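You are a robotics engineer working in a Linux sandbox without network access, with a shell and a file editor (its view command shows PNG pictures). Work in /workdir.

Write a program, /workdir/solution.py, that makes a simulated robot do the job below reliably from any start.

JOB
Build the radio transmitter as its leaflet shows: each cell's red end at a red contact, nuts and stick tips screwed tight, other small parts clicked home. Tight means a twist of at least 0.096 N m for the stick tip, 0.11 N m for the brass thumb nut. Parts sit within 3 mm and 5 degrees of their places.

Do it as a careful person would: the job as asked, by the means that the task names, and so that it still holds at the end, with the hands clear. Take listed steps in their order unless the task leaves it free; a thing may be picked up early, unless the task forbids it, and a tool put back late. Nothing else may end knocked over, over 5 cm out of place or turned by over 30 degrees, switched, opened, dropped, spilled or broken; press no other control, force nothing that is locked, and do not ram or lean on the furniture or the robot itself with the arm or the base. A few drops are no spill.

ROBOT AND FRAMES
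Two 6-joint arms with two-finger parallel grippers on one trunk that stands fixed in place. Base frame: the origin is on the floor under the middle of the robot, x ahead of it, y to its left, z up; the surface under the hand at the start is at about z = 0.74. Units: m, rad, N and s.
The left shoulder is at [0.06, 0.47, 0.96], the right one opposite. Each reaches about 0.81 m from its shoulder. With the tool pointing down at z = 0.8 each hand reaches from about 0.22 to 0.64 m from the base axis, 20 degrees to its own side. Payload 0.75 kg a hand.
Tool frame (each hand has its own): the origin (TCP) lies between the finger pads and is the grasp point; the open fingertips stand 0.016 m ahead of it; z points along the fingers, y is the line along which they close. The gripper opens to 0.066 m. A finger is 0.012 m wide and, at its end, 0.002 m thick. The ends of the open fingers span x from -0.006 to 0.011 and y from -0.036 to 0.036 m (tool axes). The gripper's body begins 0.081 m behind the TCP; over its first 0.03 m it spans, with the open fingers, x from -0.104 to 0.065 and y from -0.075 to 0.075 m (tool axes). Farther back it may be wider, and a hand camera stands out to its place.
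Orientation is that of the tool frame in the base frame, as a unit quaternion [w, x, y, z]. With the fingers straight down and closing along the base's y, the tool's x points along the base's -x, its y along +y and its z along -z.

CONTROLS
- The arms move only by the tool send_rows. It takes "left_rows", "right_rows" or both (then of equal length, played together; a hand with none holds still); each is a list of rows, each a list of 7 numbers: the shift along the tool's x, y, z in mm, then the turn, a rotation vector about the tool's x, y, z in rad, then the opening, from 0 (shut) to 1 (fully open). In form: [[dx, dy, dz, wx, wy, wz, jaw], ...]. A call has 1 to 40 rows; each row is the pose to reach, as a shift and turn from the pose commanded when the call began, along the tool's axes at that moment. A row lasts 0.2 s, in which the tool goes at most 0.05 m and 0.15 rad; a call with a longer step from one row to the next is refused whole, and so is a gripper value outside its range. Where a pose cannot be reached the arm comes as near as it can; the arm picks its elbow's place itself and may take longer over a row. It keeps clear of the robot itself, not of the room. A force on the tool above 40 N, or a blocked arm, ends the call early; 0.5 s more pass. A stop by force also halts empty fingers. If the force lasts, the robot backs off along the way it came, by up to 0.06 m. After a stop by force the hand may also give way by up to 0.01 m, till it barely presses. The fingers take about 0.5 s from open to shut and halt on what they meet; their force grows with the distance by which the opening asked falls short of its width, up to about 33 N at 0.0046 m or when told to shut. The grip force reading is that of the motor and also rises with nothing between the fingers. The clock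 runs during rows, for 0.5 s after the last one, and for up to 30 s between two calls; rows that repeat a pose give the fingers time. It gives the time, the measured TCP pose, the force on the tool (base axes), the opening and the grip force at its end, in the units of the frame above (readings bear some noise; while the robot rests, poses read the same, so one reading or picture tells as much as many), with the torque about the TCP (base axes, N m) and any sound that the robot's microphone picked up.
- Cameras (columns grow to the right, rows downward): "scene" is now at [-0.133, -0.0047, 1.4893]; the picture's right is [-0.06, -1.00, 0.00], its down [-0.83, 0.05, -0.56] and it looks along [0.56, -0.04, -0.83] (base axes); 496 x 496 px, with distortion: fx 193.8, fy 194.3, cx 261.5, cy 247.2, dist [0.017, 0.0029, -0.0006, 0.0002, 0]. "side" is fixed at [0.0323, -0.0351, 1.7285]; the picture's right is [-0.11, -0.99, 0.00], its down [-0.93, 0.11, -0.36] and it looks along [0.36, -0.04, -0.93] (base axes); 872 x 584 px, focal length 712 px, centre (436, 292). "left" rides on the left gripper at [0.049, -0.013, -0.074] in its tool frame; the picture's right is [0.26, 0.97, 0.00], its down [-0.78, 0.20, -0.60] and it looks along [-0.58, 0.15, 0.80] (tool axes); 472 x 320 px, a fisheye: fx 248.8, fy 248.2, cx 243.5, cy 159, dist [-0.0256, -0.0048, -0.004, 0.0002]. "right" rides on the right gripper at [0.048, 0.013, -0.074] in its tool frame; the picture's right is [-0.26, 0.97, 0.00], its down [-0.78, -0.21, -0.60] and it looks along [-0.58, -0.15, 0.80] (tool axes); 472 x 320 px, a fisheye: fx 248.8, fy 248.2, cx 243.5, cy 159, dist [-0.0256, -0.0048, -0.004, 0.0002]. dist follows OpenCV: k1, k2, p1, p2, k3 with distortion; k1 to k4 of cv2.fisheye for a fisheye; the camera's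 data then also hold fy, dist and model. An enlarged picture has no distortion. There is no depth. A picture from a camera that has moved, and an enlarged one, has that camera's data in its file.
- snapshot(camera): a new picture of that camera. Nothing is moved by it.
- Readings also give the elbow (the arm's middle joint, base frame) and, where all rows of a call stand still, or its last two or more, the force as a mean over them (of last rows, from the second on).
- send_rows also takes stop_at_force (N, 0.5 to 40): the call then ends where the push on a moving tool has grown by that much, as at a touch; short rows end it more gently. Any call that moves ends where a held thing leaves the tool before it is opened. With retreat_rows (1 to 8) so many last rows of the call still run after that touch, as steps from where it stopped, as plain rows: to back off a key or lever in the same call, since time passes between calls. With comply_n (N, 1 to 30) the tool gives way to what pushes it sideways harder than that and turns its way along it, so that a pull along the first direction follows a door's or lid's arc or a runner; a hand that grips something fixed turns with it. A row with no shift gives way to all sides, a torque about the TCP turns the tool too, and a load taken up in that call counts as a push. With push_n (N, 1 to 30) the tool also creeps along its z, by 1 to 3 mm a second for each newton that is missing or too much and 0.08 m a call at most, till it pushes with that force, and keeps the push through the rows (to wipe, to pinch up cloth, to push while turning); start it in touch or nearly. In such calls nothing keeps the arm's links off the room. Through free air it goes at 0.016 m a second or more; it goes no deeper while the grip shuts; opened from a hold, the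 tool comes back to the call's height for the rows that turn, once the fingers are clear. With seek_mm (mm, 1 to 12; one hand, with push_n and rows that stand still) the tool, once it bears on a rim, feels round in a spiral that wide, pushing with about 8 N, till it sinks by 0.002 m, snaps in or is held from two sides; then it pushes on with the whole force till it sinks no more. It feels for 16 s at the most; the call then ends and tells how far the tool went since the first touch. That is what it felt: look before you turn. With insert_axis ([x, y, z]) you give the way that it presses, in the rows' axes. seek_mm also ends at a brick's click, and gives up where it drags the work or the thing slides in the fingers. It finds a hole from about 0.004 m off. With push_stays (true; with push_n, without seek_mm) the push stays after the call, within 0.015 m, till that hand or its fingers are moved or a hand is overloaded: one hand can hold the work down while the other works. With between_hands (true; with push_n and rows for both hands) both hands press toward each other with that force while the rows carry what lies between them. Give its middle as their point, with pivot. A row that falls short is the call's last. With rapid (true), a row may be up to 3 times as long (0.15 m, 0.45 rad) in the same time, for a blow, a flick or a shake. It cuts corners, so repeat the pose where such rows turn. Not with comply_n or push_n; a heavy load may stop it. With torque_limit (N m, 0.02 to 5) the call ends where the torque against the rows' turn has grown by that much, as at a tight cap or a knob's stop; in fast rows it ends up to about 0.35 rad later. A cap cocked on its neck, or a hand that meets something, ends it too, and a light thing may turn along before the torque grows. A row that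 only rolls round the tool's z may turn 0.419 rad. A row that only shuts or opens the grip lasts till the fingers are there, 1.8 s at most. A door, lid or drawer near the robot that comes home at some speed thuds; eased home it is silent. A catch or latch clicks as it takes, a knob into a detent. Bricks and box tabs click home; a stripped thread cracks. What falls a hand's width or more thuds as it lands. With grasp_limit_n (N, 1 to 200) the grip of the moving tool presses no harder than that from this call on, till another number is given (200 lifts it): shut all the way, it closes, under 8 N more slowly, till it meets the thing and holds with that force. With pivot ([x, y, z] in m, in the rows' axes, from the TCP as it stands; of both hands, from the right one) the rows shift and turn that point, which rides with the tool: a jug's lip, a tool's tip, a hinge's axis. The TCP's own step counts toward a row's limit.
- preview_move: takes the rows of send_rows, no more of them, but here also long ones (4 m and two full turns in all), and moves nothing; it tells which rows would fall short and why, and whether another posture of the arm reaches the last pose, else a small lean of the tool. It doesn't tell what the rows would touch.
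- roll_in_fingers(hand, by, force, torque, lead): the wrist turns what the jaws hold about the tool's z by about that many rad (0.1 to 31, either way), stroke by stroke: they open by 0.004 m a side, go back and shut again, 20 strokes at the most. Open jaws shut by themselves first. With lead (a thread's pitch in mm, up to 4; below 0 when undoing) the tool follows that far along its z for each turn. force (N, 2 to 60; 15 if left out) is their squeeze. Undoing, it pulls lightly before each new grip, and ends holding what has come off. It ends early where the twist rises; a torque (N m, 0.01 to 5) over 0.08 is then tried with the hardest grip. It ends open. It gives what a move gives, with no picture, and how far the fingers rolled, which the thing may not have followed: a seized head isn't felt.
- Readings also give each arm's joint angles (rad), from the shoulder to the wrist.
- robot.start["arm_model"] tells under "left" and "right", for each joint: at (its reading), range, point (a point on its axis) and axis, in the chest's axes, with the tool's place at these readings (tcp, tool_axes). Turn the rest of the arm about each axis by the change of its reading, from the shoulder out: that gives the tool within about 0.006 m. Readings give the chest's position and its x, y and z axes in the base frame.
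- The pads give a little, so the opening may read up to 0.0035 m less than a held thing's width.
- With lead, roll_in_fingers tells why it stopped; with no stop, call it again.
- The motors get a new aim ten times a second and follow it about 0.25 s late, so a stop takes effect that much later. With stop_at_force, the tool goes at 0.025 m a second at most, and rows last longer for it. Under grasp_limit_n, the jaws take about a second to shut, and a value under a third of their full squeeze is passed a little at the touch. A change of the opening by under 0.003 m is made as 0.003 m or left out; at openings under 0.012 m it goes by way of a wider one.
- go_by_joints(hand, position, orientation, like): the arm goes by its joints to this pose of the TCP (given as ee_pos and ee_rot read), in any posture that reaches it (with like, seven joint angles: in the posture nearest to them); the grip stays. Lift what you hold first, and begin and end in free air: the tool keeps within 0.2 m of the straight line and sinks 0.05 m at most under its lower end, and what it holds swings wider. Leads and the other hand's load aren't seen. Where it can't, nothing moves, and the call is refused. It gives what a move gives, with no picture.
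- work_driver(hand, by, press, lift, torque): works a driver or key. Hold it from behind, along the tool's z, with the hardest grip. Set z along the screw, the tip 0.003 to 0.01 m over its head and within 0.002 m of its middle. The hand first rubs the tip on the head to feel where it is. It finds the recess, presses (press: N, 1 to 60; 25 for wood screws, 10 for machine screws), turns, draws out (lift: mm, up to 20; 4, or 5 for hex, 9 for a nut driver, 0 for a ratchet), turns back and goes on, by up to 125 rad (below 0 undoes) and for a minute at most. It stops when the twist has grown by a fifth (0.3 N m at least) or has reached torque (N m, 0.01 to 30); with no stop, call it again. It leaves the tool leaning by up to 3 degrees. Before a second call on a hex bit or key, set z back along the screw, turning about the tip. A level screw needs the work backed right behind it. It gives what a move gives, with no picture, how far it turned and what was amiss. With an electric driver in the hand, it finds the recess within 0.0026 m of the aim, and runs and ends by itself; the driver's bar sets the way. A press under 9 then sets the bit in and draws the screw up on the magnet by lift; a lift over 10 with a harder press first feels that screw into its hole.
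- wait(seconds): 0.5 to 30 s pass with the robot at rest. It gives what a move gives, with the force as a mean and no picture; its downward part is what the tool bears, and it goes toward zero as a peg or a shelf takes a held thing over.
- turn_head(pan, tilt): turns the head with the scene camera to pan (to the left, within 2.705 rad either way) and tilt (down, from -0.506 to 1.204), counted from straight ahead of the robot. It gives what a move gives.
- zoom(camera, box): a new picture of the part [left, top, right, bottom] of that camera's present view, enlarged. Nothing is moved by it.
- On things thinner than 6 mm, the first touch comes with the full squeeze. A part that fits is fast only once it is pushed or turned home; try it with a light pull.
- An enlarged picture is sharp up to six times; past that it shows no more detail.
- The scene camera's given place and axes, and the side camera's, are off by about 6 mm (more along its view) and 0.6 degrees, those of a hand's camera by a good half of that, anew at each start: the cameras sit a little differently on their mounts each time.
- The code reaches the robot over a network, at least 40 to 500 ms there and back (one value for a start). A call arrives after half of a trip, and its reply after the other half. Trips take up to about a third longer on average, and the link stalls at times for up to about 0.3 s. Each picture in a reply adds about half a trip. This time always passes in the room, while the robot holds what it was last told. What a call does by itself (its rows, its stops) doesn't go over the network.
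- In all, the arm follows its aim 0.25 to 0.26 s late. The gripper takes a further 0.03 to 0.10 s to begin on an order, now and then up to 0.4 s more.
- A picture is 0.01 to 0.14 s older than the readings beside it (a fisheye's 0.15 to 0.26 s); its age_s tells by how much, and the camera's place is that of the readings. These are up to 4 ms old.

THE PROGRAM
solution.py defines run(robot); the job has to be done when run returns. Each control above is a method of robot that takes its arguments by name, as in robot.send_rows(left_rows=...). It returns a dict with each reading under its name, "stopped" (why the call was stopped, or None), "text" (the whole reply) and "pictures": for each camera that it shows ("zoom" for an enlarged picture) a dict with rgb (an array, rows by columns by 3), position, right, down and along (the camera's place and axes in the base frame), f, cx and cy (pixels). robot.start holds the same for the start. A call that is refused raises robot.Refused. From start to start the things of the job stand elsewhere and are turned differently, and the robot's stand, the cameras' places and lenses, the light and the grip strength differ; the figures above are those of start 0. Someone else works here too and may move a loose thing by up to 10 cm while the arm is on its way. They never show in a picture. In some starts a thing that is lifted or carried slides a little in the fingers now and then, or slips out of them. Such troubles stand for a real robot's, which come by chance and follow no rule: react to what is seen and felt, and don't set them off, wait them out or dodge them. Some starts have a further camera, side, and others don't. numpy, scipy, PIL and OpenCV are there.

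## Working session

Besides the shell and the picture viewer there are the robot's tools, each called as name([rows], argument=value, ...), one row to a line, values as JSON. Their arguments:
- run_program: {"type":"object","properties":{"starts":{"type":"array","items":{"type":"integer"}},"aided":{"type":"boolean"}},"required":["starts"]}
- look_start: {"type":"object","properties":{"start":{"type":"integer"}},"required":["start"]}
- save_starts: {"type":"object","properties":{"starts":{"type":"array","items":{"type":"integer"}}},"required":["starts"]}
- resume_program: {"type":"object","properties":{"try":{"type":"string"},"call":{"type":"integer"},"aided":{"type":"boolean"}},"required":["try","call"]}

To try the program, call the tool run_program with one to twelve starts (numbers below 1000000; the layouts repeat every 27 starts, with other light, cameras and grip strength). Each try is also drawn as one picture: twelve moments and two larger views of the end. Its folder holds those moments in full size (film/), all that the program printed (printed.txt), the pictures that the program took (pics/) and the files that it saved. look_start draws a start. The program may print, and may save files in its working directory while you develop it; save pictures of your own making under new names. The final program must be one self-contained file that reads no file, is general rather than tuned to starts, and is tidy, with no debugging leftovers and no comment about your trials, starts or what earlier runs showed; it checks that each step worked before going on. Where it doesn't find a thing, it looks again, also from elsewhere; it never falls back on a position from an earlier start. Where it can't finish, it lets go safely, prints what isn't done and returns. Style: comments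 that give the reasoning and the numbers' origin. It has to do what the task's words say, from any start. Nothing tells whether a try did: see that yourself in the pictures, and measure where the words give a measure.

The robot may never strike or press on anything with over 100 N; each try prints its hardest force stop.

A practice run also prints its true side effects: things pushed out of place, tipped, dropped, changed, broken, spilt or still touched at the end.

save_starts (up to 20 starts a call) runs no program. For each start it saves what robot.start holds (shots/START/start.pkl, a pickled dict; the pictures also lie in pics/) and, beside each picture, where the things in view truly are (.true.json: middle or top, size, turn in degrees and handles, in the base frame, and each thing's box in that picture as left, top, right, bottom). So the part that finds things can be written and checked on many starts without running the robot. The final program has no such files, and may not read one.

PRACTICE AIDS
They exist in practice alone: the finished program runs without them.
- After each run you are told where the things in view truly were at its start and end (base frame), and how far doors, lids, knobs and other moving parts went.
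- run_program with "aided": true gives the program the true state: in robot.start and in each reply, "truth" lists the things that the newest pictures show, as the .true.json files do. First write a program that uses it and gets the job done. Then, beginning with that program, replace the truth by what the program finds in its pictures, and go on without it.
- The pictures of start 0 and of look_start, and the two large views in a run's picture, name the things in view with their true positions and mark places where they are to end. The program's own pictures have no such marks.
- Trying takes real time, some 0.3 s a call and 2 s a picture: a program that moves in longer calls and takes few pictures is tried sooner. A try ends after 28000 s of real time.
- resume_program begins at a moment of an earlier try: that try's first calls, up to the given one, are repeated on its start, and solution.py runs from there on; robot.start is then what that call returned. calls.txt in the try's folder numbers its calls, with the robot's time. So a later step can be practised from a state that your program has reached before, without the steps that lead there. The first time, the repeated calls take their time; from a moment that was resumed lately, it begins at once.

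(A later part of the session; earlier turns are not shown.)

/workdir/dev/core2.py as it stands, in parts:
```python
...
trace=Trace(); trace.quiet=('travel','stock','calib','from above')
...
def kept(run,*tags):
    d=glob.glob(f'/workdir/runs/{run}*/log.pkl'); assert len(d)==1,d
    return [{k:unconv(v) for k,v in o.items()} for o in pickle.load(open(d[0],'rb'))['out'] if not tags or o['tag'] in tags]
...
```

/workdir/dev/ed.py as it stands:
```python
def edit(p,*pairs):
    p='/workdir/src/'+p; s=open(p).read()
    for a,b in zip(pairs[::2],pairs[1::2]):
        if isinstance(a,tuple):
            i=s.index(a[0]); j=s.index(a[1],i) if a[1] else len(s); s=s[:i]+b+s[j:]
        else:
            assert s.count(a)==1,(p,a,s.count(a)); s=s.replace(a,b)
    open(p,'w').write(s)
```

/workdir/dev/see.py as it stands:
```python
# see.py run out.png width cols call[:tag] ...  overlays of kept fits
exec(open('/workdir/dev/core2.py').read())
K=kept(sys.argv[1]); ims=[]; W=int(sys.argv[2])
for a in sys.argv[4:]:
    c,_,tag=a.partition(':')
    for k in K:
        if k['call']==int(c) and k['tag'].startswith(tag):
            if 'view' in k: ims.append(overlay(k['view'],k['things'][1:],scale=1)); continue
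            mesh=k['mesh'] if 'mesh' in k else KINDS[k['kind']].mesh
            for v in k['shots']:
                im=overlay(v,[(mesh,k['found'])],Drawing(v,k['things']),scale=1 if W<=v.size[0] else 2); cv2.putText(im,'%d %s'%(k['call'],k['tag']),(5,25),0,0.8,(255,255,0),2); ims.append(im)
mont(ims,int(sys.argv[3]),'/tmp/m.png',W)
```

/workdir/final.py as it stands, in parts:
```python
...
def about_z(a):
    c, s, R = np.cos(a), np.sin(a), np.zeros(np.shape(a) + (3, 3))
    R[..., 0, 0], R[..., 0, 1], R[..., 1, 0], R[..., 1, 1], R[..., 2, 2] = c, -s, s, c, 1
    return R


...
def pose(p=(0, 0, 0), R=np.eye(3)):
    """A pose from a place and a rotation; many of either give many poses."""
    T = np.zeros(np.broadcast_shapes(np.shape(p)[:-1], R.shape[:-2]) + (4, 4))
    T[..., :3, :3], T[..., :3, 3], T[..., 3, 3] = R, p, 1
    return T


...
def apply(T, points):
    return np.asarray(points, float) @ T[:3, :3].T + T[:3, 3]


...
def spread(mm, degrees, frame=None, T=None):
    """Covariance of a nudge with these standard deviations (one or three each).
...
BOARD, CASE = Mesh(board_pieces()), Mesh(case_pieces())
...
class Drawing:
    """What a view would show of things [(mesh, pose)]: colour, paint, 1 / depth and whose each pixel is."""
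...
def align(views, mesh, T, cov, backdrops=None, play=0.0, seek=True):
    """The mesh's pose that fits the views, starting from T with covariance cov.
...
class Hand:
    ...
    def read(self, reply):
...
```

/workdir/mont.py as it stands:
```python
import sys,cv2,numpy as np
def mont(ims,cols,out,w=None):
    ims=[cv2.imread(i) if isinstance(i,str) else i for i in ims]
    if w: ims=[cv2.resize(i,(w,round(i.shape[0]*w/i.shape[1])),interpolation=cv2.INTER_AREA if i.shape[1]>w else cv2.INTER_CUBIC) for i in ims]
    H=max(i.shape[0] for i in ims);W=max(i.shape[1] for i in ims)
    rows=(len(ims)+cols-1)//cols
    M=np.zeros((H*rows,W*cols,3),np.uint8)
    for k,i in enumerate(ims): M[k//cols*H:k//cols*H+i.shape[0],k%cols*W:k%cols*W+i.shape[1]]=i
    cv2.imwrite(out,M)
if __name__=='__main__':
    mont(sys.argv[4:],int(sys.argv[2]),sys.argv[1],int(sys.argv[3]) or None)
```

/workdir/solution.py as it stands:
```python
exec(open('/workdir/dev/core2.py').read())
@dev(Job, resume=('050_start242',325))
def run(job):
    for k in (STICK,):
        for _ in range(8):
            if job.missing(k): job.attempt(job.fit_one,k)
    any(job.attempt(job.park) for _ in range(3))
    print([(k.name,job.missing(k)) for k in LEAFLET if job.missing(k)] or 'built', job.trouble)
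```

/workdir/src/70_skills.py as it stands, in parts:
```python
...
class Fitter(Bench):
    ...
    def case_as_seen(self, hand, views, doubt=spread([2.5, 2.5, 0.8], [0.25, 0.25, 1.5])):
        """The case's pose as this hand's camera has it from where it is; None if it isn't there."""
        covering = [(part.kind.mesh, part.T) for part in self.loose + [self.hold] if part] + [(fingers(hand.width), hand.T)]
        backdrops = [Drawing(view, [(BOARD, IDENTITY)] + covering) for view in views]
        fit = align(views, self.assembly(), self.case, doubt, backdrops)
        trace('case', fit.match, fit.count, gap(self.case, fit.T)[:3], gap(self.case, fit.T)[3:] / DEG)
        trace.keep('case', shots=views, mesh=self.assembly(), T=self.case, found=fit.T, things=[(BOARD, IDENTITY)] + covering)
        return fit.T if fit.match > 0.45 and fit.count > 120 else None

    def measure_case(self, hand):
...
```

resume_program(try="050_start242", call=325)

```text
start 242: the program ran to its end; ended at 682 s after 63 calls; force stops 0; side effects: none; picture: runs/052_start242/film.png
truly, at the start (base frame, m): stick unit middle [0.506, -0.258, 0.776], turned 81.0 degrees; stick unit middle [0.636, -0.345, 0.775], turned -73.0 degrees; transmitter cover middle [0.498, 0.136, 0.773], turned 89.0 degrees; lithium cell middle [0.296, 0.02, 0.757], turned -88.0 degrees; stick tip middle [0.278, -0.24, 0.751], turned 154.0 degrees; trim knob middle [0.302, -0.147, 0.756], turned -102.0 degrees; brass thumb nut middle [0.294, -0.295, 0.754], turned 8.0 degrees; lithium cell middle [0.36, 0.145, 0.757], turned 90.0 degrees; stick tip middle [0.32, -0.265, 0.758], turned -90.0 degrees; trim knob middle [0.266, -0.1, 0.748], turned 91.0 degrees; brass thumb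 nut middle [0.403, -0.322, 0.754], turned -114.0 degrees; display module middle [0.311, -0.202, 0.757], turned 9.0 degrees; radio module middle [0.483, -0.325, 0.76], turned -31.0 degrees; transmitter aerial middle [0.435, -0.325, 0.794], turned -90.0 degrees; grey project board middle [0.455, -0.07, 0.75], turned -90.0 degrees; transmitter case middle [0.485, -0.07, 0.773], turned -90.0 degrees
truly, at the end (base frame, m): stick unit middle [0.471, -0.113, 0.782], turned -91.0 degrees; stick unit middle [0.473, -0.009, 0.782], turned -2.0 degrees; transmitter cover middle [0.498, 0.136, 0.773], turned 89.0 degrees; lithium cell middle [0.421, -0.101, 0.767], turned -91.0 degrees; stick tip middle [0.278, -0.241, 0.751], turned 158.0 degrees; trim knob middle [0.302, -0.147, 0.756], turned -102.0 degrees; brass thumb nut middle [0.294, -0.295, 0.754], turned 8.0 degrees; lithium cell middle [0.422, -0.019, 0.767], turned -91.0 degrees; stick tip middle [0.32, -0.265, 0.758], turned -90.0 degrees; trim knob middle [0.266, -0.1, 0.748], turned 91.0 degrees; brass thumb nut middle [0.403, -0.322, 0.754], turned -114.0 degrees; display module middle [0.311, -0.202, 0.757], turned 9.0 degrees; radio module middle [0.483, -0.325, 0.76], turned -31.0 degrees; transmitter aerial middle [0.435, -0.325, 0.794], turned -90.0 degrees; dusting brush middle [0.34, 0.415, 0.783], turned -90.0 degrees; alcohol bottle middle [0.445, 0.42, 0.788], turned -90.0 degrees
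[('radio module', 1), ('display', 1), ('cover', 1), ('thumb nut', 2), ('trim knob', 2), ('stick tip', 2), ('aerial', 1)] None
calls 388 real 52 s
```

```bash
cd /workdir && cat src/15_kit.py; grep -v "^ *[0-9]* \(sink\|push\)" runs/052_start242/trace.txt | cut -c1-160
```

```text
# ----------------------------------------------------------------------------------------------
# The kit. Sizes are measured in hand-camera pictures, to about 0.3 mm. The bench frame has its
# origin on the board's top under the case's middle, x towards the leaflet and y to the left.
# A part's own frame has its origin in the middle of its underside, z up as it is fitted.
# ----------------------------------------------------------------------------------------------

TABLE = -8.0                                # the board is this thick
BOARD_X, BOARD_Y = (-200, 138), (-299, 299)
AERIAL_HOLDER = pose((-50, -255, 1))


def board_pieces():
    pieces = [block(-31.8, 0, 337.2, 597.6, TABLE + 1, 0, 'wood', top='board'),
              block(-35.5, 0, 369, 619.2, TABLE, TABLE + 1, 'mat')]
    pieces += fence(*AERIAL_HOLDER[:2, 3], 17, 17, 6, 0, 12, 'black')
    pieces += fence(-145, -60, 7.4, 31.4, 9.2, 0, 8.4, 'black')     # for the display
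    for y in (-150, -195):                                          # for the stick tips
        pieces += fence(-165, y, 15, 15, 4, 0, 5, 'black')
    return pieces + [block(x + a * 11.9, 215 + b * 22.3, 3.8, 4.3, 0, 4.7, 'black')     # cradles for the cells
                     for x in (-170, -125) for a in (-1, 1) for b in (-1, 1)]


def case_pieces():
    pieces = [block(0, 0, 132, 190, 0, 5.5, 'black'), block(15, 0, 84, 46, 5.5, 5.6, 'green')]
    pieces += fence(0, 0, 120, 178.3, 2.1, 5.5, 11.4, 'black')      # the rim that centres the cover
    pieces += fence(42, 0, 25, 37, 2.1, 5.6, 11.5, 'black')         # the radio's socket
    pieces += fence(-12, 0, 8, 32, 1.6, 5.6, 23, 'black') + [block(-12, 0, 8, 32, 5.6, 16, 'hole')]     # the display's
    for s in (1, -1):
        pieces += fence(6, s * 52, 47, 47, 2.2, 5.5, 11.5, 'black')                     # a stick unit's
        pot, stud, y = (51, s * 48), (6, s * 84), s * 41
        pieces += [rod(4.9, 5.5, 27.4, 'black', pot), rod(6.5, 27.4, 33.6, 'green', pot),
                   rod(2.9, 33.6, 50.4, 'metal', pot),
                   rod(4.35, 5.5, 37, 'brass', stud, sides=6, phase=np.pi / 6), rod(2.4, 37, 47.8, 'metal', stud)]
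        # A cell's bay: its bed, a red contact at the -y end, a black one, and four clips.
        pieces += [block(-44, y, 13.9, 66.5, 5.5, 8.6, 'black'), block(-44, y - 34.6, 17.5, 2.65, 5.5, 21.4, 'red'),
                   block(-44, y + 34.6, 17.5, 2.65, 5.5, 21.4, 'black')]
        pieces += [block(-44 + a * 10.9, y + b * 25, 2, 7.5, 5.5, 17.9, 'black') for a in (1, -1) for b in (1, -1)]
    return pieces


def cover_pieces():
    """Holes are drawn as thin dark discs."""
    pieces = [block(0, 0, 132, 190, 0, 34, 'metal', top='white'), block(10.5, 0, 21.4, 13, 34, 50, 'black'),
              block(-47, 0, 21.7, 167, 34, 34.05, 'teal'), block(-12, 0, 18.3, 37.2, 34, 34.05, 'black'),
              rod(4.9, 34, 34.05, 'hole', (42, 0), sides=12)]
    for s in (1, -1):
        pieces += [rod(19.8, 34, 34.05, 'black', (6, s * 52), sides=32), rod(3, 34, 34.05, 'black', (6, s * 84), sides=12),
                   rod(4.4, 34, 34.05, 'hole', (51, s * 48), sides=12)]
    return pieces


def finger_pieces(opening):
    """The fingers in the tool frame: wedges that thicken towards the gripper's body."""
    def section(s, x0, x1, inner, outer, z):
        return oblong((x0 + x1) / 2, s * (opening + inner + outer) / 2, x1 - x0, outer - inner, z)

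    return [piece for s in (1, -1) for piece in (
        Piece(section(s, -19, 18, 2.5, 27, -36), section(s, -1.5, 9, 0, 2.2, 16), 'black'),
        Piece(section(s, -35, 22, 5, 42, -81), section(s, -19, 18, 2.5, 27, -36), 'black'))]


BOARD, CASE = Mesh(board_pieces()), Mesh(case_pieces())
# Room kept for the leaflet, a card that leans back by 29 degrees, with 10 mm to spare; its origin is its foot's middle.
CARD = Mesh([Piece(oblong(95, 0, 210, 440, TABLE), oblong(170, 0, 60, 440, 262), 'table')])
# Room kept for what stands beside the board: the tray and its bottles, the shirts and the rag.
SURROUNDINGS = Mesh([block(-30, 522, 360, 400, TABLE, 22, 'table'), block(-15, 555, 330, 400, TABLE, 45, 'table'),
                     block(30, 560, 240, 400, TABLE, 100, 'table'), block(-30, 640, 360, 400, TABLE, 100, 'table'),
                     block(-50, -535, 260, 400, TABLE, 35, 'table'), block(220, -530, 280, 400, TABLE, 45, 'table')])
PITCH = 0.8         # of the threads
UPRIGHT, LYING, UPSIDE_DOWN = (0, 0), (0, 90), (0, 180)


@dataclass(eq=False)
class Kind:
    name: str
    pieces: list
    colour: str         # what it is told by
    symmetry: int       # in how many turns about z it looks and fits the same; 0 if it is round
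    pinches: list       # places for the pads: (point, axis along which they close, width, price)
    rests: list         # attitudes that it keeps on the board, in degrees about x and about y
    rights: float       # from so many degrees it falls back upright; half of its tipping angle
    seats: list         # its places in the case
    entry: float        # how far above its seat it may first touch
    clicks: bool = False
    twist: float = 0.0  # N m at which it counts as tight, if it is screwed on

    def __post_init__(self):
        self.mesh = Mesh(self.pieces)
        self.corners = np.unique(self.mesh.points.round(1), axis=0)
        self.middle = (self.corners.min(0) + self.corners.max(0)) / 2
        self.radius = np.linalg.norm(self.corners - self.middle, axis=1).max()


def pair(x, y, z, R=np.eye(3)):
    return [pose((x, y, z), R), pose((x, -y, z), R)]


CELL = Kind('cell', [rod(9, 0, 52, 'purple', bottom='metal'), rod(9, 52, 64.6, 'red', top='metal')], 'purple', 0,
            [((0, 0, 32.3), EY, 18, 0)], [LYING], 0,
            [shifted(T, 32.3 * EY) for T in pair(-44, 41, 17.6, rot(90 * DEG * EX))], 12.8, True)    # red end towards -y
STICK = Kind('stick unit', [block(0, 0, 46, 46, 0, 29.5, 'black'), rod(18.3, 29.5, 34.5, 'metal', top='white', sides=32),
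                            rod(15.5, 34.5, 34.6, 'black', sides=32), rod(2.8, 34.5, 49.5, 'black', sides=12),
                            rod(2.2, 49.5, 57, 'metal', sides=12)], 'black', 4,
             [((0, 0, 21), EY, 46, 0)], [UPRIGHT, LYING], 25, pair(6, 52, 5.5), 6)
RADIO = Kind('radio module', [Piece(oblong(0, 0, 21, 33, 0), oblong(0, 0, 24, 36, 1.5), 'orange'),
                              block(0, 0, 24, 36, 1.5, 16, 'orange'), rod(3.8, 16, 35, 'gold', sides=12),
                              rod(2.4, 35, 43, 'gold', sides=12)], 'orange', 2,
             [((0, 0, 11), EY, 36, 0), ((0, 0, 11), EX, 24, 0), ((0, 12, 8), EZ, 16, 0.5)]
             + [((0, 0, 25), about_z(a * DEG) @ EY, 7.6, 0.2) for a in (0, 45, 90, 135)],
             [UPRIGHT, LYING, (90, 0)], 22, [pose((42, 0, 5.5))], 6, True)
DISPLAY = Kind('display', [block(0, 0, 6, 30.3, 0, 7.9, 'black'), block(0, 0, 24, 42, 7.9, 9.2, 'blue'),
                           block(0, 0, 21.5, 39.4, 9.2, 18.7, 'chrome'),
                           block(0, 0, 17, 36, 18.7, 18.75, 'lime')], 'lime', 2,
               [((0, 0, z), axis, width, price)
                for z, price in ((15.7, 0), (11.5, 0.4)) for axis, width in ((EX, 23.6), (EY, 41.6))],
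               [UPRIGHT, LYING, UPSIDE_DOWN], 0, [pose((-12, 0, 15.7))], 8, True)
COVER = Kind('cover', cover_pieces(), 'teal', 1, [((10.5, 0, 44), EX, 22, 0), ((10.5, 0, 44), EY, 13.5, 0.3)], [UPRIGHT], 0,
             [pose((0, 0, 5.5))], 14)
NUT = Kind('thumb nut', [rod(6.4, 0, 3, 'gold'), rod(9.9, 3, 13, 'gold'), rod(2.8, 13, 13.05, 'bore', sides=12),
                         rod(3.8, -0.05, 0, 'bore', sides=12)], 'gold', 0,
           [((0, 0, 8.5), EY, 19.7, 0), ((0, 0, 5.5), EY, 19.7, 0.4), ((0, 0, 6.5), EZ, 13, 0.5)],
           [UPRIGHT, LYING, UPSIDE_DOWN], 20, pair(6, 84, 39.4), 8.4, twist=0.11)
KNOB = Kind('trim knob', [rod(8.85, 0, 14.6, 'blue'), rod(6.4, 14.6, 15, 'metal'), rod(3, -0.05, 0, 'hole', sides=12)], 'blue', 0,
            [((0, 0, 8.5), EY, 18, 0), ((0, 0, 6), EY, 18, 0.4), ((0, 0, 7.5), EZ, 15, 0.5)],
            [UPRIGHT, LYING, UPSIDE_DOWN], 25, pair(51, 48, 40.8), 9.6, True)
TIP = Kind('stick tip', [rod(6.3, 0, 8, 'red'), rod(6.6, 8, 20, 'red'), rod(2.8, -0.05, 0, 'hole', sides=12)], 'red', 0,
           [((0, 0, 13), EY, 13.2, 0), ((0, 0, 10), EZ, 20, 0.5), ((4, 0, 10), EZ, 20, 0.9)],
           [UPRIGHT, LYING, UPSIDE_DOWN], 15, pair(6, 52, 55.5), 7, twist=0.096)
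AERIAL = Kind('aerial', [rod(6.4, 0, 26, 'black'), rod(6.4, 26, 34, 'black', r1=4.5), rod(4.5, 34, 91, 'black', r1=3.8)],
              'black', 0, [((0, 0, 20), EY, 12.8, 0), ((0, 0, 45), EY, 8.8, 0.8)], [LYING], 0, [pose((42, 0, 40.5))], 8, True)
# The empty case can be slid about by the display's socket or, if that is too far, by a wall between the cells' bays.
EMPTY_CASE = Kind('case', CASE.pieces, 'black', 1, [((-12, 0, 19), EY, 35.2, 0), ((-12, 0, 19), EX, 11.2, 0)]
                  + [((-44, y, 17), EX, 17.5, 0.5) for y in (-6.4, 6.4)], [UPRIGHT], 0, [], 0)
LEAFLET = CELL, STICK, RADIO, DISPLAY, COVER, NUT, KNOB, TIP, AERIAL        # in the order of its steps
 328 overview case 0.78 [ 0.36 -0.14  0.02 -0.    0.    0.  ]
 328 == state stick unit 5s
 328 options [(3.1, [150, -275, 28], 52, 0)]
 334 measure stick unit 2 1.46 1.46 [ 151.77 -274.14   25.36] [ 0.25 -0.    0.97]
 334 grip 3.14 right [ 151.41 -274.57   29.54] [ 0.16  0.12 -0.98] 46
 339 last look stick unit 0.68 540 0.74 [ 0.09  0.28 -0.49] [ 0.28 -0.32  0.02]
 343 settled 3 [-1.49 -0.1  -1.42] 0.60
 344 gripped 45.10 46
 347 in hand stick unit 0.51 0.52 523 [ 0.09  0.2  -0.44  0.    0.65  0.09]
 347 release 3.13 True [-12.81  59.95   5.5 ] [0. 0. 1.] [ 0.    0.43 -0.9 ]
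 352 in hand stick unit 0.55 0.60 498 [ 0.06  0.01  0.05  0.05 -0.26  0.  ]
 354 in hand stick unit 0.58 0.59 496 [-0.15 -0.   -0.07 -0.06  0.19 -0.03]
 355 case 0.49 1358 [-1.33 -0.49  0.41] [-0.25 -0.06 -0.68]
 360 settled 4 [-1.52 -1.58 -2.  ] -0.30
 377 case 0.69 1400 [ 1.26  1.   -0.06] [-0.2  -0.11  0.1 ]
 385 case 0.62 1400 [-0.72  0.62 -0.66] [0.07 0.34 0.24]
 385 examined stick unit 0.79 780 [ 0.14  0.15  0.38 -0.25  0.11 -0.21]
```

```bash
cd /workdir && python3 dev/see.py 052_start242 700 2 355:case && echo ok
```

```text
ok
```

View /tmp/m.png

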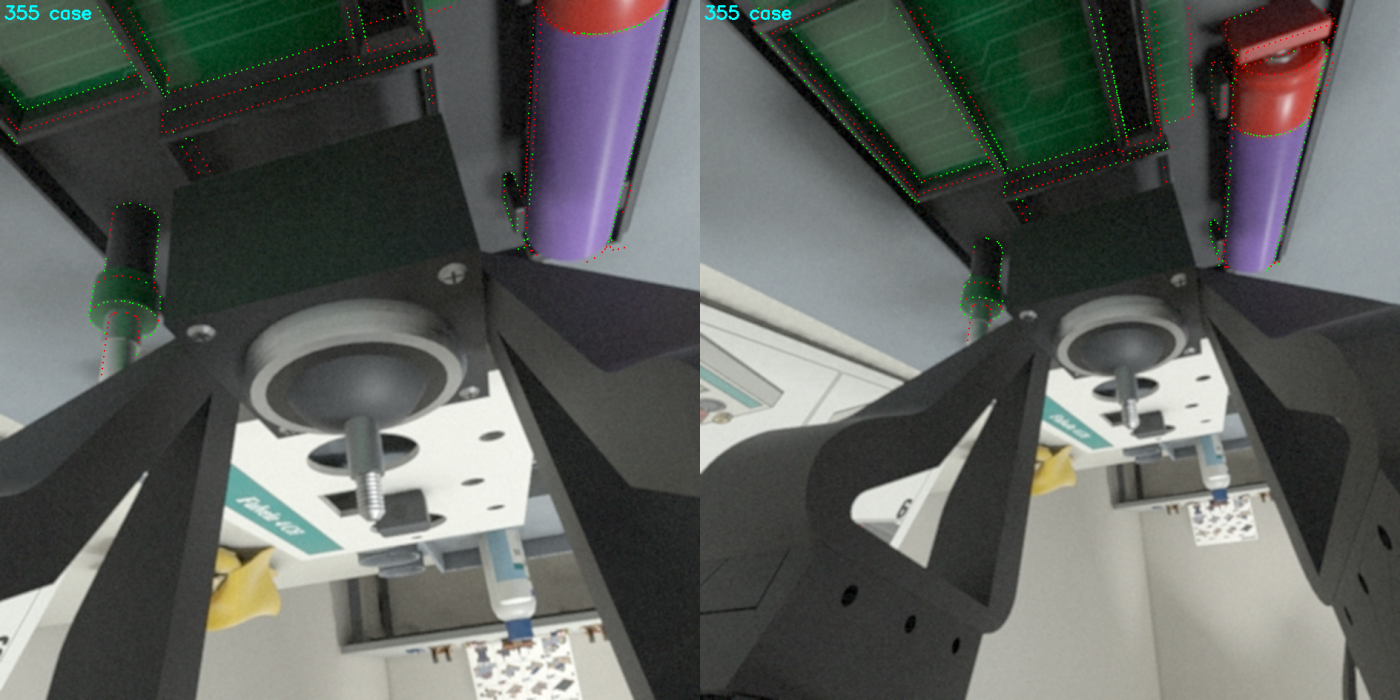

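```bash
cd /workdir && cat runs/05[01]_*/trace.txt | awk '$2=="case" && $3+0>0 {print int($3*20)/20}' | sort -n | uniq -c; cat > /tmp/c1.py <<'EOF'
exec(open('/workdir/dev/core2.py').read())
trace.quiet=('case',)
rng=np.random.default_rng(1); out=[]
for run in sys.argv[1:]:
    K=kept(run,'case')
    for o in [K[i] for i in rng.choice(len(K),14,replace=False)]:
        views=o['shots']; mesh=o['mesh']; T=o['found']
        backs=[Drawing(v,[(m,t) for m,t in o['things']]) for v in views]
        row=[]
        for d in (12,25):
            a=rng.uniform(0,6.28); T0=pose(T[:3,3]+d*np.array([np.cos(a),np.sin(a),0]),about_z(rng.normal()*3*DEG)@T[:3,:3])
            f=align(views,mesh,T0,spread([2.5, 2.5, 0.8], [0.25, 0.25, 1.5]),backs)
            err=np.abs(apply(f.T,CASE.points)-apply(T,CASE.points)).max()
            if err>3 and f.count>120: out.append(f.match)
print(np.sort(out)[::-1])
EOF
(python3 /tmp/c1.py 050_start242 050_start218 050_start236 & python3 /tmp/c1.py 051_start244 051_start247 051_start250; wait)
```

```text
      1 0.2
      1 0.35
      4 0.4
      3 0.45
      5 0.5
     21 0.55
     81 0.6
    179 0.65
    311 0.7
    409 0.75
    492 0.8
    438 0.85
     76 0.9
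      2 0.95
[0.65 0.53 0.52 0.52 0.47 0.45 0.44 0.43 0.43 0.41 0.41 0.39 0.39 0.38 0.38 0.38 0.36 0.34 0.34 0.33 0.32 0.32 0.31 0.3  0.3  0.3  0.3  0.29 0.28 0.27 0.27 0.25 0.24 0.22 0.19 0.19 0.18 0.17 0.17
 0.16 0.15 0.15 0.15 0.14 0.13 0.13 0.12 0.12 0.11 0.11 0.1  0.1  0.1  0.1  0.08 0.07 0.06 0.06 0.06 0.06 0.05 0.04 0.03 0.03 0.02]
[0.62 0.5  0.5  0.42 0.41 0.4  0.38 0.38 0.38 0.37 0.36 0.35 0.35 0.34 0.34 0.32 0.32 0.32 0.29 0.27 0.27 0.26 0.26 0.26 0.25 0.25 0.23 0.22 0.22 0.22 0.21 0.21 0.2  0.19 0.19 0.17 0.17 0.16 0.14
 0.13 0.13 0.12 0.12 0.12 0.12 0.1  0.1  0.09 0.08 0.08 0.08 0.08 0.07 0.06 0.06 0.05 0.05 0.05 0.03 0.02]
```

```bash
cd /workdir && python3 - <<'EOF'
exec(open('dev/ed.py').read())
edit('70_skills.py',
'        return fit.T if fit.match > 0.45 and fit.count > 120 else None\n',
"""        # In dim light its black-on-black edges don't show, so a poorer fit counts too if it bears out the known pose.
        agrees = np.abs(apply(fit.T, CASE.points) - apply(self.case, CASE.points)).max() < 4
        return fit.T if fit.match > (0.36 if agrees else 0.45) and fit.count > 120 else None
""")
EOF
python3 dev/build.py && cp final.py solution.py && wc solution.py && python3 -c "import ast,sys; ast.parse(open('solution.py').read())" && grep -n "trace" solution.py | head
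```

```text
2522 lines; longest 130 ; over 130: 0
  2521  17103 133210 solution.py
```

run_program(starts=[281,292,300,307,318,323])

```text
start 281: the program ran to its end; ended at 3791 s after 2403 calls; force stops 0; side effects: none; picture: runs/053_start281/film.png
truly, at the start (base frame, m): stick unit middle [0.546, -0.171, 0.776], turned 146.0 degrees; stick unit middle [0.614, -0.275, 0.776], turned -90.0 degrees; transmitter cover middle [0.5, 0.167, 0.773], turned 180.0 degrees; lithium cell middle [0.283, 0.183, 0.757], turned 3.0 degrees; stick tip middle [0.292, -0.14, 0.754], turned -18.0 degrees; trim knob middle [0.296, -0.007, 0.756], turned 147.0 degrees; brass thumb nut middle [0.355, -0.3, 0.754], turned 107.0 degrees; lithium cell middle [0.349, 0.263, 0.757], turned -140.0 degrees; stick tip middle [0.32, -0.215, 0.758], turned -90.0 degrees; trim knob middle [0.325, -0.134, 0.756], turned -163.0 degrees; brass thumb nut middle [0.37, -0.265, 0.754], turned -90.0 degrees; display module middle [0.394, -0.189, 0.757], turned -124.0 degrees; radio module middle [0.323, -0.254, 0.76], turned -166.0 degrees; transmitter aerial middle [0.435, -0.275, 0.794], turned -90.0 degrees; grey project board middle [0.455, -0.02, 0.75], turned -90.0 degrees; transmitter case middle [0.485, -0.02, 0.773], turned -90.0 degrees
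truly, at the end (base frame, m): stick unit middle [0.483, -0.086, 0.782], turned -92.0 degrees; stick unit middle [0.486, 0.018, 0.782], turned 178.0 degrees; transmitter cover middle [0.479, -0.034, 0.779], turned -91.0 degrees; lithium cell middle [0.434, -0.074, 0.766], turned -91.0 degrees; stick tip middle [0.483, -0.086, 0.814], turned 41.0 degrees; trim knob middle [0.528, -0.083, 0.797], turned 97.0 degrees; brass thumb nut middle [0.483, -0.118, 0.794], turned -58.0 degrees; lithium cell middle [0.435, 0.008, 0.766], turned -92.0 degrees; stick tip middle [0.486, 0.018, 0.814], turned -174.0 degrees; trim knob middle [0.531, 0.013, 0.797], turned -146.0 degrees; brass thumb nut middle [0.486, 0.05, 0.794], turned -5.0 degrees; display module middle [0.467, -0.033, 0.774], turned 89.0 degrees; radio module middle [0.521, -0.035, 0.776], turned 89.0 degrees; transmitter aerial middle [0.521, -0.035, 0.835], turned -9.0 degrees; dusting brush middle [0.34, 0.465, 0.783], turned -90.0 degrees; alcohol bottle middle [0.445, 0.47, 0.788], turned -90.0 degrees
The transmitter is built.

start 292: the program ran to its end; ended at 3751 s after 2311 calls; force stops 0; side effects: none; picture: runs/053_start292/film.png
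truly, at the start (base frame, m): stick unit middle [0.58, -0.185, 0.776], turned -85.0 degrees; stick unit middle [0.574, -0.286, 0.776], turned 134.0 degrees; transmitter cover middle [0.51, 0.185, 0.773], turned 0.0 degrees; lithium cell middle [0.319, 0.262, 0.757], turned 49.0 degrees; stick tip middle [0.313, -0.133, 0.755], turned -51.0 degrees; trim knob middle [0.382, -0.222, 0.756], turned -30.0 degrees; brass thumb nut middle [0.299, -0.307, 0.754], turned -34.0 degrees; lithium cell middle [0.356, 0.131, 0.757], turned 8.0 degrees; stick tip middle [0.32, -0.215, 0.758], turned -90.0 degrees; trim knob middle [0.472, -0.282, 0.756], turned -87.0 degrees; brass thumb nut middle [0.348, -0.297, 0.754], turned -114.0 degrees; display module middle [0.334, 0.03, 0.757], turned -149.0 degrees; radio module middle [0.507, -0.21, 0.76], turned 97.0 degrees; transmitter aerial middle [0.435, -0.275, 0.794], turned -90.0 degrees; grey project board middle [0.455, -0.02, 0.75], turned -90.0 degrees; transmitter case middle [0.485, -0.02, 0.773], turned -90.0 degrees
truly, at the end (base frame, m): stick unit middle [0.482, 0.016, 0.782], turned 178.0 degrees; stick unit middle [0.48, -0.088, 0.782], turned -92.0 degrees; transmitter cover middle [0.475, -0.035, 0.779], turned -91.0 degrees; lithium cell middle [0.431, 0.006, 0.766], turned -91.0 degrees; stick tip middle [0.482, 0.016, 0.814], turned 173.0 degrees; trim knob middle [0.525, -0.084, 0.797], turned 10.0 degrees; brass thumb nut middle [0.482, 0.048, 0.794], turned -15.0 degrees; lithium cell middle [0.43, -0.076, 0.766], turned -90.0 degrees; stick tip middle [0.48, -0.088, 0.814], turned -38.0 degrees; trim knob middle [0.527, 0.012, 0.797], turned 147.0 degrees; brass thumb nut middle [0.48, -0.12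, 0.794], turned -31.0 degrees; display module middle [0.463, -0.035, 0.773], turned -91.0 degrees; radio module middle [0.517, -0.036, 0.776], turned -91.0 degrees; transmitter aerial middle [0.517, -0.036, 0.835], turned -8.0 degrees; dusting brush middle [0.34, 0.465, 0.783], turned -90.0 degrees; alcohol bottle middle [0.445, 0.47, 0.788], turned -90.0 degrees
The transmitter is built.

start 300: the program ran to its end; ended at 4589 s after 2922 calls; force stops 0; side effects: none; picture: runs/053_start300/film.png
truly, at the start (base frame, m): stick unit middle [0.68, -0.185, 0.776], turned -85.0 degrees; stick unit middle [0.68, -0.267, 0.776], turned -94.0 degrees; transmitter cover middle [0.61, 0.185, 0.773], turned 0.0 degrees; lithium cell middle [0.412, 0.129, 0.757], turned 81.0 degrees; stick tip middle [0.398, -0.124, 0.755], turned -110.0 degrees; trim knob middle [0.399, -0.174, 0.756], turned -180.0 degrees; brass thumb nut middle [0.433, -0.293, 0.754], turned -91.0 degrees; lithium cell middle [0.428, 0.254, 0.757], turned 124.0 degrees; stick tip middle [0.452, -0.195, 0.755], turned 155.0 degrees; trim knob middle [0.631, -0.247, 0.756], turned -15.0 degrees; brass thumb nut middle [0.48, -0.304, 0.754], turned 93.0 degrees; display module middle [0.463, 0.124, 0.757], turned -112.0 degrees; radio module middle [0.543, -0.342, 0.761], turned 175.0 degrees; transmitter aerial middle [0.535, -0.275, 0.794], turned -90.0 degrees; grey project board middle [0.555, -0.02, 0.75], turned -90.0 degrees; transmitter case middle [0.585, -0.02, 0.773], turned -90.0 degrees
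truly, at the end (base frame, m): stick unit middle [0.543, -0.001, 0.782], turned -100.0 degrees; stick unit middle [0.526, -0.103, 0.782], turned -10.0 degrees; transmitter cover middle [0.529, -0.05, 0.779], turned -99.0 degrees; lithium cell middle [0.479, -0.084, 0.766], turned -98.0 degrees; stick tip middle [0.543, -0.001, 0.814], turned 115.0 degrees; trim knob middle [0.586, -0.011, 0.797], turned -122.0 degrees; brass thumb nut middle [0.521, -0.135, 0.794], turned -140.0 degrees; lithium cell middle [0.491, -0.003, 0.766], turned -99.0 degrees; stick tip middle [0.526, -0.103, 0.814], turned 177.0 degrees; trim knob middle [0.571, -0.106, 0.797], turned -57.0 degrees; brass thumb nut middle [0.548, 0.031, 0.794], turned -176.0 degrees; display module middle [0.517, -0.049, 0.774], turned -99.0 degrees; radio module middle [0.57, -0.057, 0.776], turned 81.0 degrees; transmitter aerial middle [0.57, -0.057, 0.835], turned -5.0 degrees; dusting brush middle [0.44, 0.465, 0.783], turned -90.0 degrees; flux jar middle [0.445, 0.365, 0.765], turned -90.0 degrees
The transmitter is built.

start 307: the program ran to its end; ended at 4421 s after 2339 calls; force stops 0; side effects: none; picture: runs/053_start307/film.png
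truly, at the start (base frame, m): stick unit middle [0.589, -0.277, 0.776], turned 54.0 degrees; stick unit middle [0.48, -0.18, 0.776], turned 82.0 degrees; transmitter cover middle [0.51, 0.185, 0.773], turned 0.0 degrees; lithium cell middle [0.319, 0.061, 0.757], turned -102.0 degrees; stick tip middle [0.34, -0.181, 0.755], turned 52.0 degrees; trim knob middle [0.291, -0.035, 0.756], turned 4.0 degrees; brass thumb nut middle [0.334, -0.306, 0.754], turned 54.0 degrees; lithium cell middle [0.374, 0.125, 0.757], turned 107.0 degrees; stick tip middle [0.32, -0.215, 0.758], turned -90.0 degrees; trim knob middle [0.514, -0.304, 0.756], turned 157.0 degrees; brass thumb nut middle [0.37, -0.265, 0.754], turned -90.0 degrees; display module middle [0.403, -0.183, 0.757], turned -137.0 degrees; radio module middle [0.28, -0.089, 0.76], turned -108.0 degrees; transmitter aerial middle [0.435, -0.275, 0.794], turned -90.0 degrees; grey project board middle [0.455, -0.02, 0.75], turned -90.0 degrees; transmitter case middle [0.485, -0.02, 0.773], turned -90.0 degrees
truly, at the end (base frame, m): stick unit middle [0.473, 0.041, 0.782], turned 177.0 degrees; stick unit middle [0.469, -0.063, 0.782], turned 177.0 degrees; transmitter cover middle [0.465, -0.011, 0.779], turned -92.0 degrees; lithium cell middle [0.42, -0.05, 0.766], turned -92.0 degrees; stick tip middle [0.473, 0.041, 0.814], turned 92.0 degrees; trim knob middle [0.518, 0.035, 0.797], turned 103.0 degrees; brass thumb nut middle [0.475, 0.073, 0.794], turned -34.0 degrees; lithium cell middle [0.423, 0.032, 0.766], turned -93.0 degrees; stick tip middle [0.469, -0.063, 0.814], turned -8.0 degrees; trim knob middle [0.514, -0.061, 0.797], turned 58.0 degrees; brass thumb nut middle [0.468, -0.095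, 0.794], turned 34.0 degrees; display module middle [0.453, -0.011, 0.774], turned 87.0 degrees; radio module middle [0.507, -0.013, 0.776], turned 88.0 degrees; transmitter aerial middle [0.507, -0.013, 0.835], turned -150.0 degrees; dusting brush middle [0.34, 0.465, 0.783], turned -90.0 degrees; alcohol bottle middle [0.445, 0.47, 0.788], turned -90.0 degrees
The transmitter is built.

start 318: the program ran to its end; ended at 5758 s after 3094 calls; force stops 0; side effects: none; picture: runs/053_start318/film.png
truly, at the start (base frame, m): stick unit middle [0.568, -0.271, 0.776], turned 116.0 degrees; stick unit middle [0.671, -0.328, 0.776], turned -69.0 degrees; transmitter cover middle [0.56, 0.135, 0.773], turned 0.0 degrees; lithium cell middle [0.331, 0.1, 0.756], turned -179.0 degrees; stick tip middle [0.348, -0.16, 0.755], turned -64.0 degrees; trim knob middle [0.521, -0.347, 0.756], turned -43.0 degrees; brass thumb nut middle [0.308, -0.299, 0.746], turned -134.0 degrees; lithium cell middle [0.392, 0.062, 0.757], turned 178.0 degrees; stick tip middle [0.37, -0.265, 0.758], turned -90.0 degrees; trim knob middle [0.325, -0.212, 0.748], turned 41.0 degrees; brass thumb nut middle [0.453, -0.287, 0.754], turned 47.0 degrees; display module middle [0.363, -0.099, 0.757], turned 75.0 degrees; radio module middle [0.632, -0.098, 0.76], turned 85.0 degrees; transmitter aerial middle [0.485, -0.325, 0.794], turned -90.0 degrees; grey project board middle [0.505, -0.07, 0.75], turned -90.0 degrees; transmitter case middle [0.535, -0.07, 0.773], turned -90.0 degrees
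truly, at the end (base frame, m): stick unit middle [0.507, -0.009, 0.782], turned 92.0 degrees; stick unit middle [0.513, -0.113, 0.782], turned 3.0 degrees; transmitter cover middle [0.504, -0.061, 0.779], turned -87.0 degrees; lithium cell middle [0.458, -0.023, 0.766], turned -87.0 degrees; stick tip middle [0.507, -0.009, 0.814], turned 178.0 degrees; trim knob middle [0.552, -0.011, 0.797], turned -116.0 degrees; brass thumb nut middle [0.505, 0.023, 0.794], turned -151.0 degrees; lithium cell middle [0.462, -0.105, 0.766], turned -86.0 degrees; stick tip middle [0.513, -0.113, 0.814], turned -5.0 degrees; trim knob middle [0.557, -0.106, 0.797], turned -91.0 degrees; brass thumb nut middle [0.514, -0.145, 0.794], turned 74.0 degrees; display module middle [0.492, -0.062, 0.773], turned -87.0 degrees; radio module middle [0.546, -0.059, 0.776], turned -87.0 degrees; transmitter aerial middle [0.546, -0.059, 0.835], turned -9.0 degrees; dusting brush middle [0.39, 0.415, 0.783], turned -90.0 degrees; flux jar middle [0.395, 0.315, 0.765], turned -90.0 degrees
The transmitter is built.

start 323: the program ran to its end; ended at 4195 s after 2415 calls; force stops 0; side effects: none; picture: runs/053_start323/film.png
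truly, at the start (base frame, m): stick unit middle [0.506, -0.258, 0.776], turned 81.0 degrees; stick unit middle [0.636, -0.345, 0.775], turned -73.0 degrees; transmitter cover middle [0.498, 0.136, 0.773], turned 89.0 degrees; lithium cell middle [0.296, 0.02, 0.757], turned -88.0 degrees; stick tip middle [0.278, -0.24, 0.751], turned 154.0 degrees; trim knob middle [0.302, -0.147, 0.756], turned -102.0 degrees; brass thumb nut middle [0.294, -0.295, 0.754], turned 8.0 degrees; lithium cell middle [0.36, 0.145, 0.757], turned 90.0 degrees; stick tip middle [0.32, -0.265, 0.758], turned -90.0 degrees; trim knob middle [0.266, -0.1, 0.748], turned 91.0 degrees; brass thumb nut middle [0.403, -0.322, 0.754], turned -114.0 degrees; display module middle [0.311, -0.202, 0.757], turned 9.0 degrees; radio module middle [0.483, -0.325, 0.76], turned -31.0 degrees; transmitter aerial middle [0.435, -0.325, 0.794], turned -90.0 degrees; grey project board middle [0.455, -0.07, 0.75], turned -90.0 degrees; transmitter case middle [0.485, -0.07, 0.773], turned -90.0 degrees
truly, at the end (base frame, m): stick unit middle [0.457, -0.111, 0.782], turned -172.0 degrees; stick unit middle [0.441, -0.008, 0.782], turned 8.0 degrees; transmitter cover middle [0.443, -0.061, 0.779], turned -81.0 degrees; lithium cell middle [0.405, -0.108, 0.766], turned -81.0 degrees; stick tip middle [0.441, -0.008, 0.814], turned 164.0 degrees; trim knob middle [0.5, -0.1, 0.797], turned -178.0 degrees; brass thumb nut middle [0.436, 0.023, 0.794], turned -80.0 degrees; lithium cell middle [0.393, -0.027, 0.766], turned -81.0 degrees; stick tip middle [0.457, -0.111, 0.814], turned -121.0 degrees; trim knob middle [0.486, -0.006, 0.797], turned -72.0 degrees; brass thumb nut middle [0.461, -0.143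, 0.794], turned -89.0 degrees; display module middle [0.431, -0.063, 0.774], turned -81.0 degrees; radio module middle [0.484, -0.054, 0.776], turned -81.0 degrees; transmitter aerial middle [0.484, -0.054, 0.835], turned 163.0 degrees; dusting brush middle [0.34, 0.415, 0.783], turned -90.0 degrees; alcohol bottle middle [0.445, 0.42, 0.788], turned -90.0 degrees
The transmitter is built.
```

View /workdir/runs/053_start300/film.png

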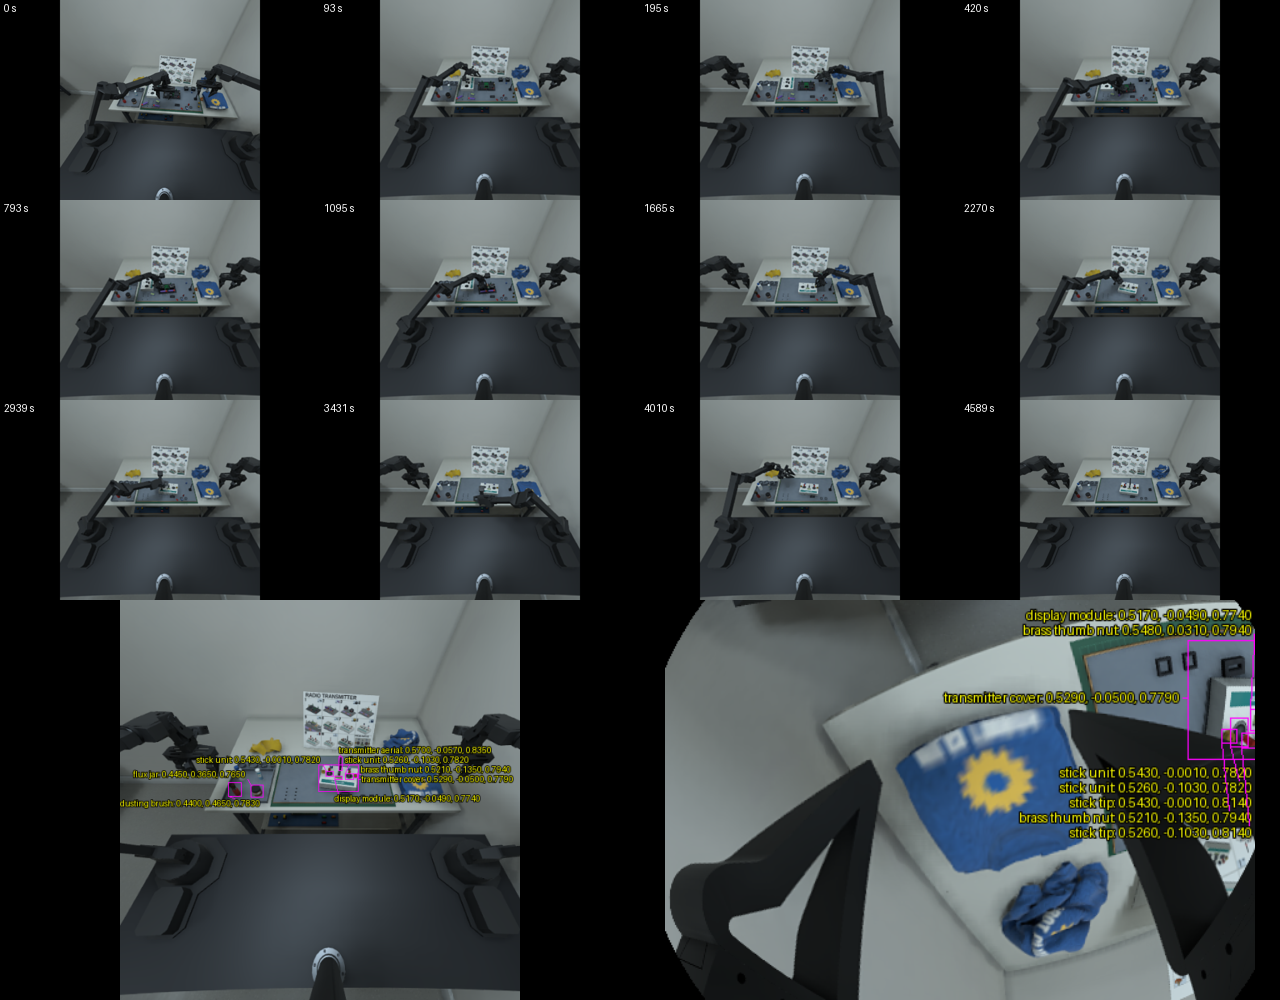

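```bash
cat /workdir/runs/053_*/printed.txt
```

```text
The transmitter is built.
The transmitter is built.
The transmitter is built.
The transmitter is built.
The transmitter is built.
The transmitter is built.
```

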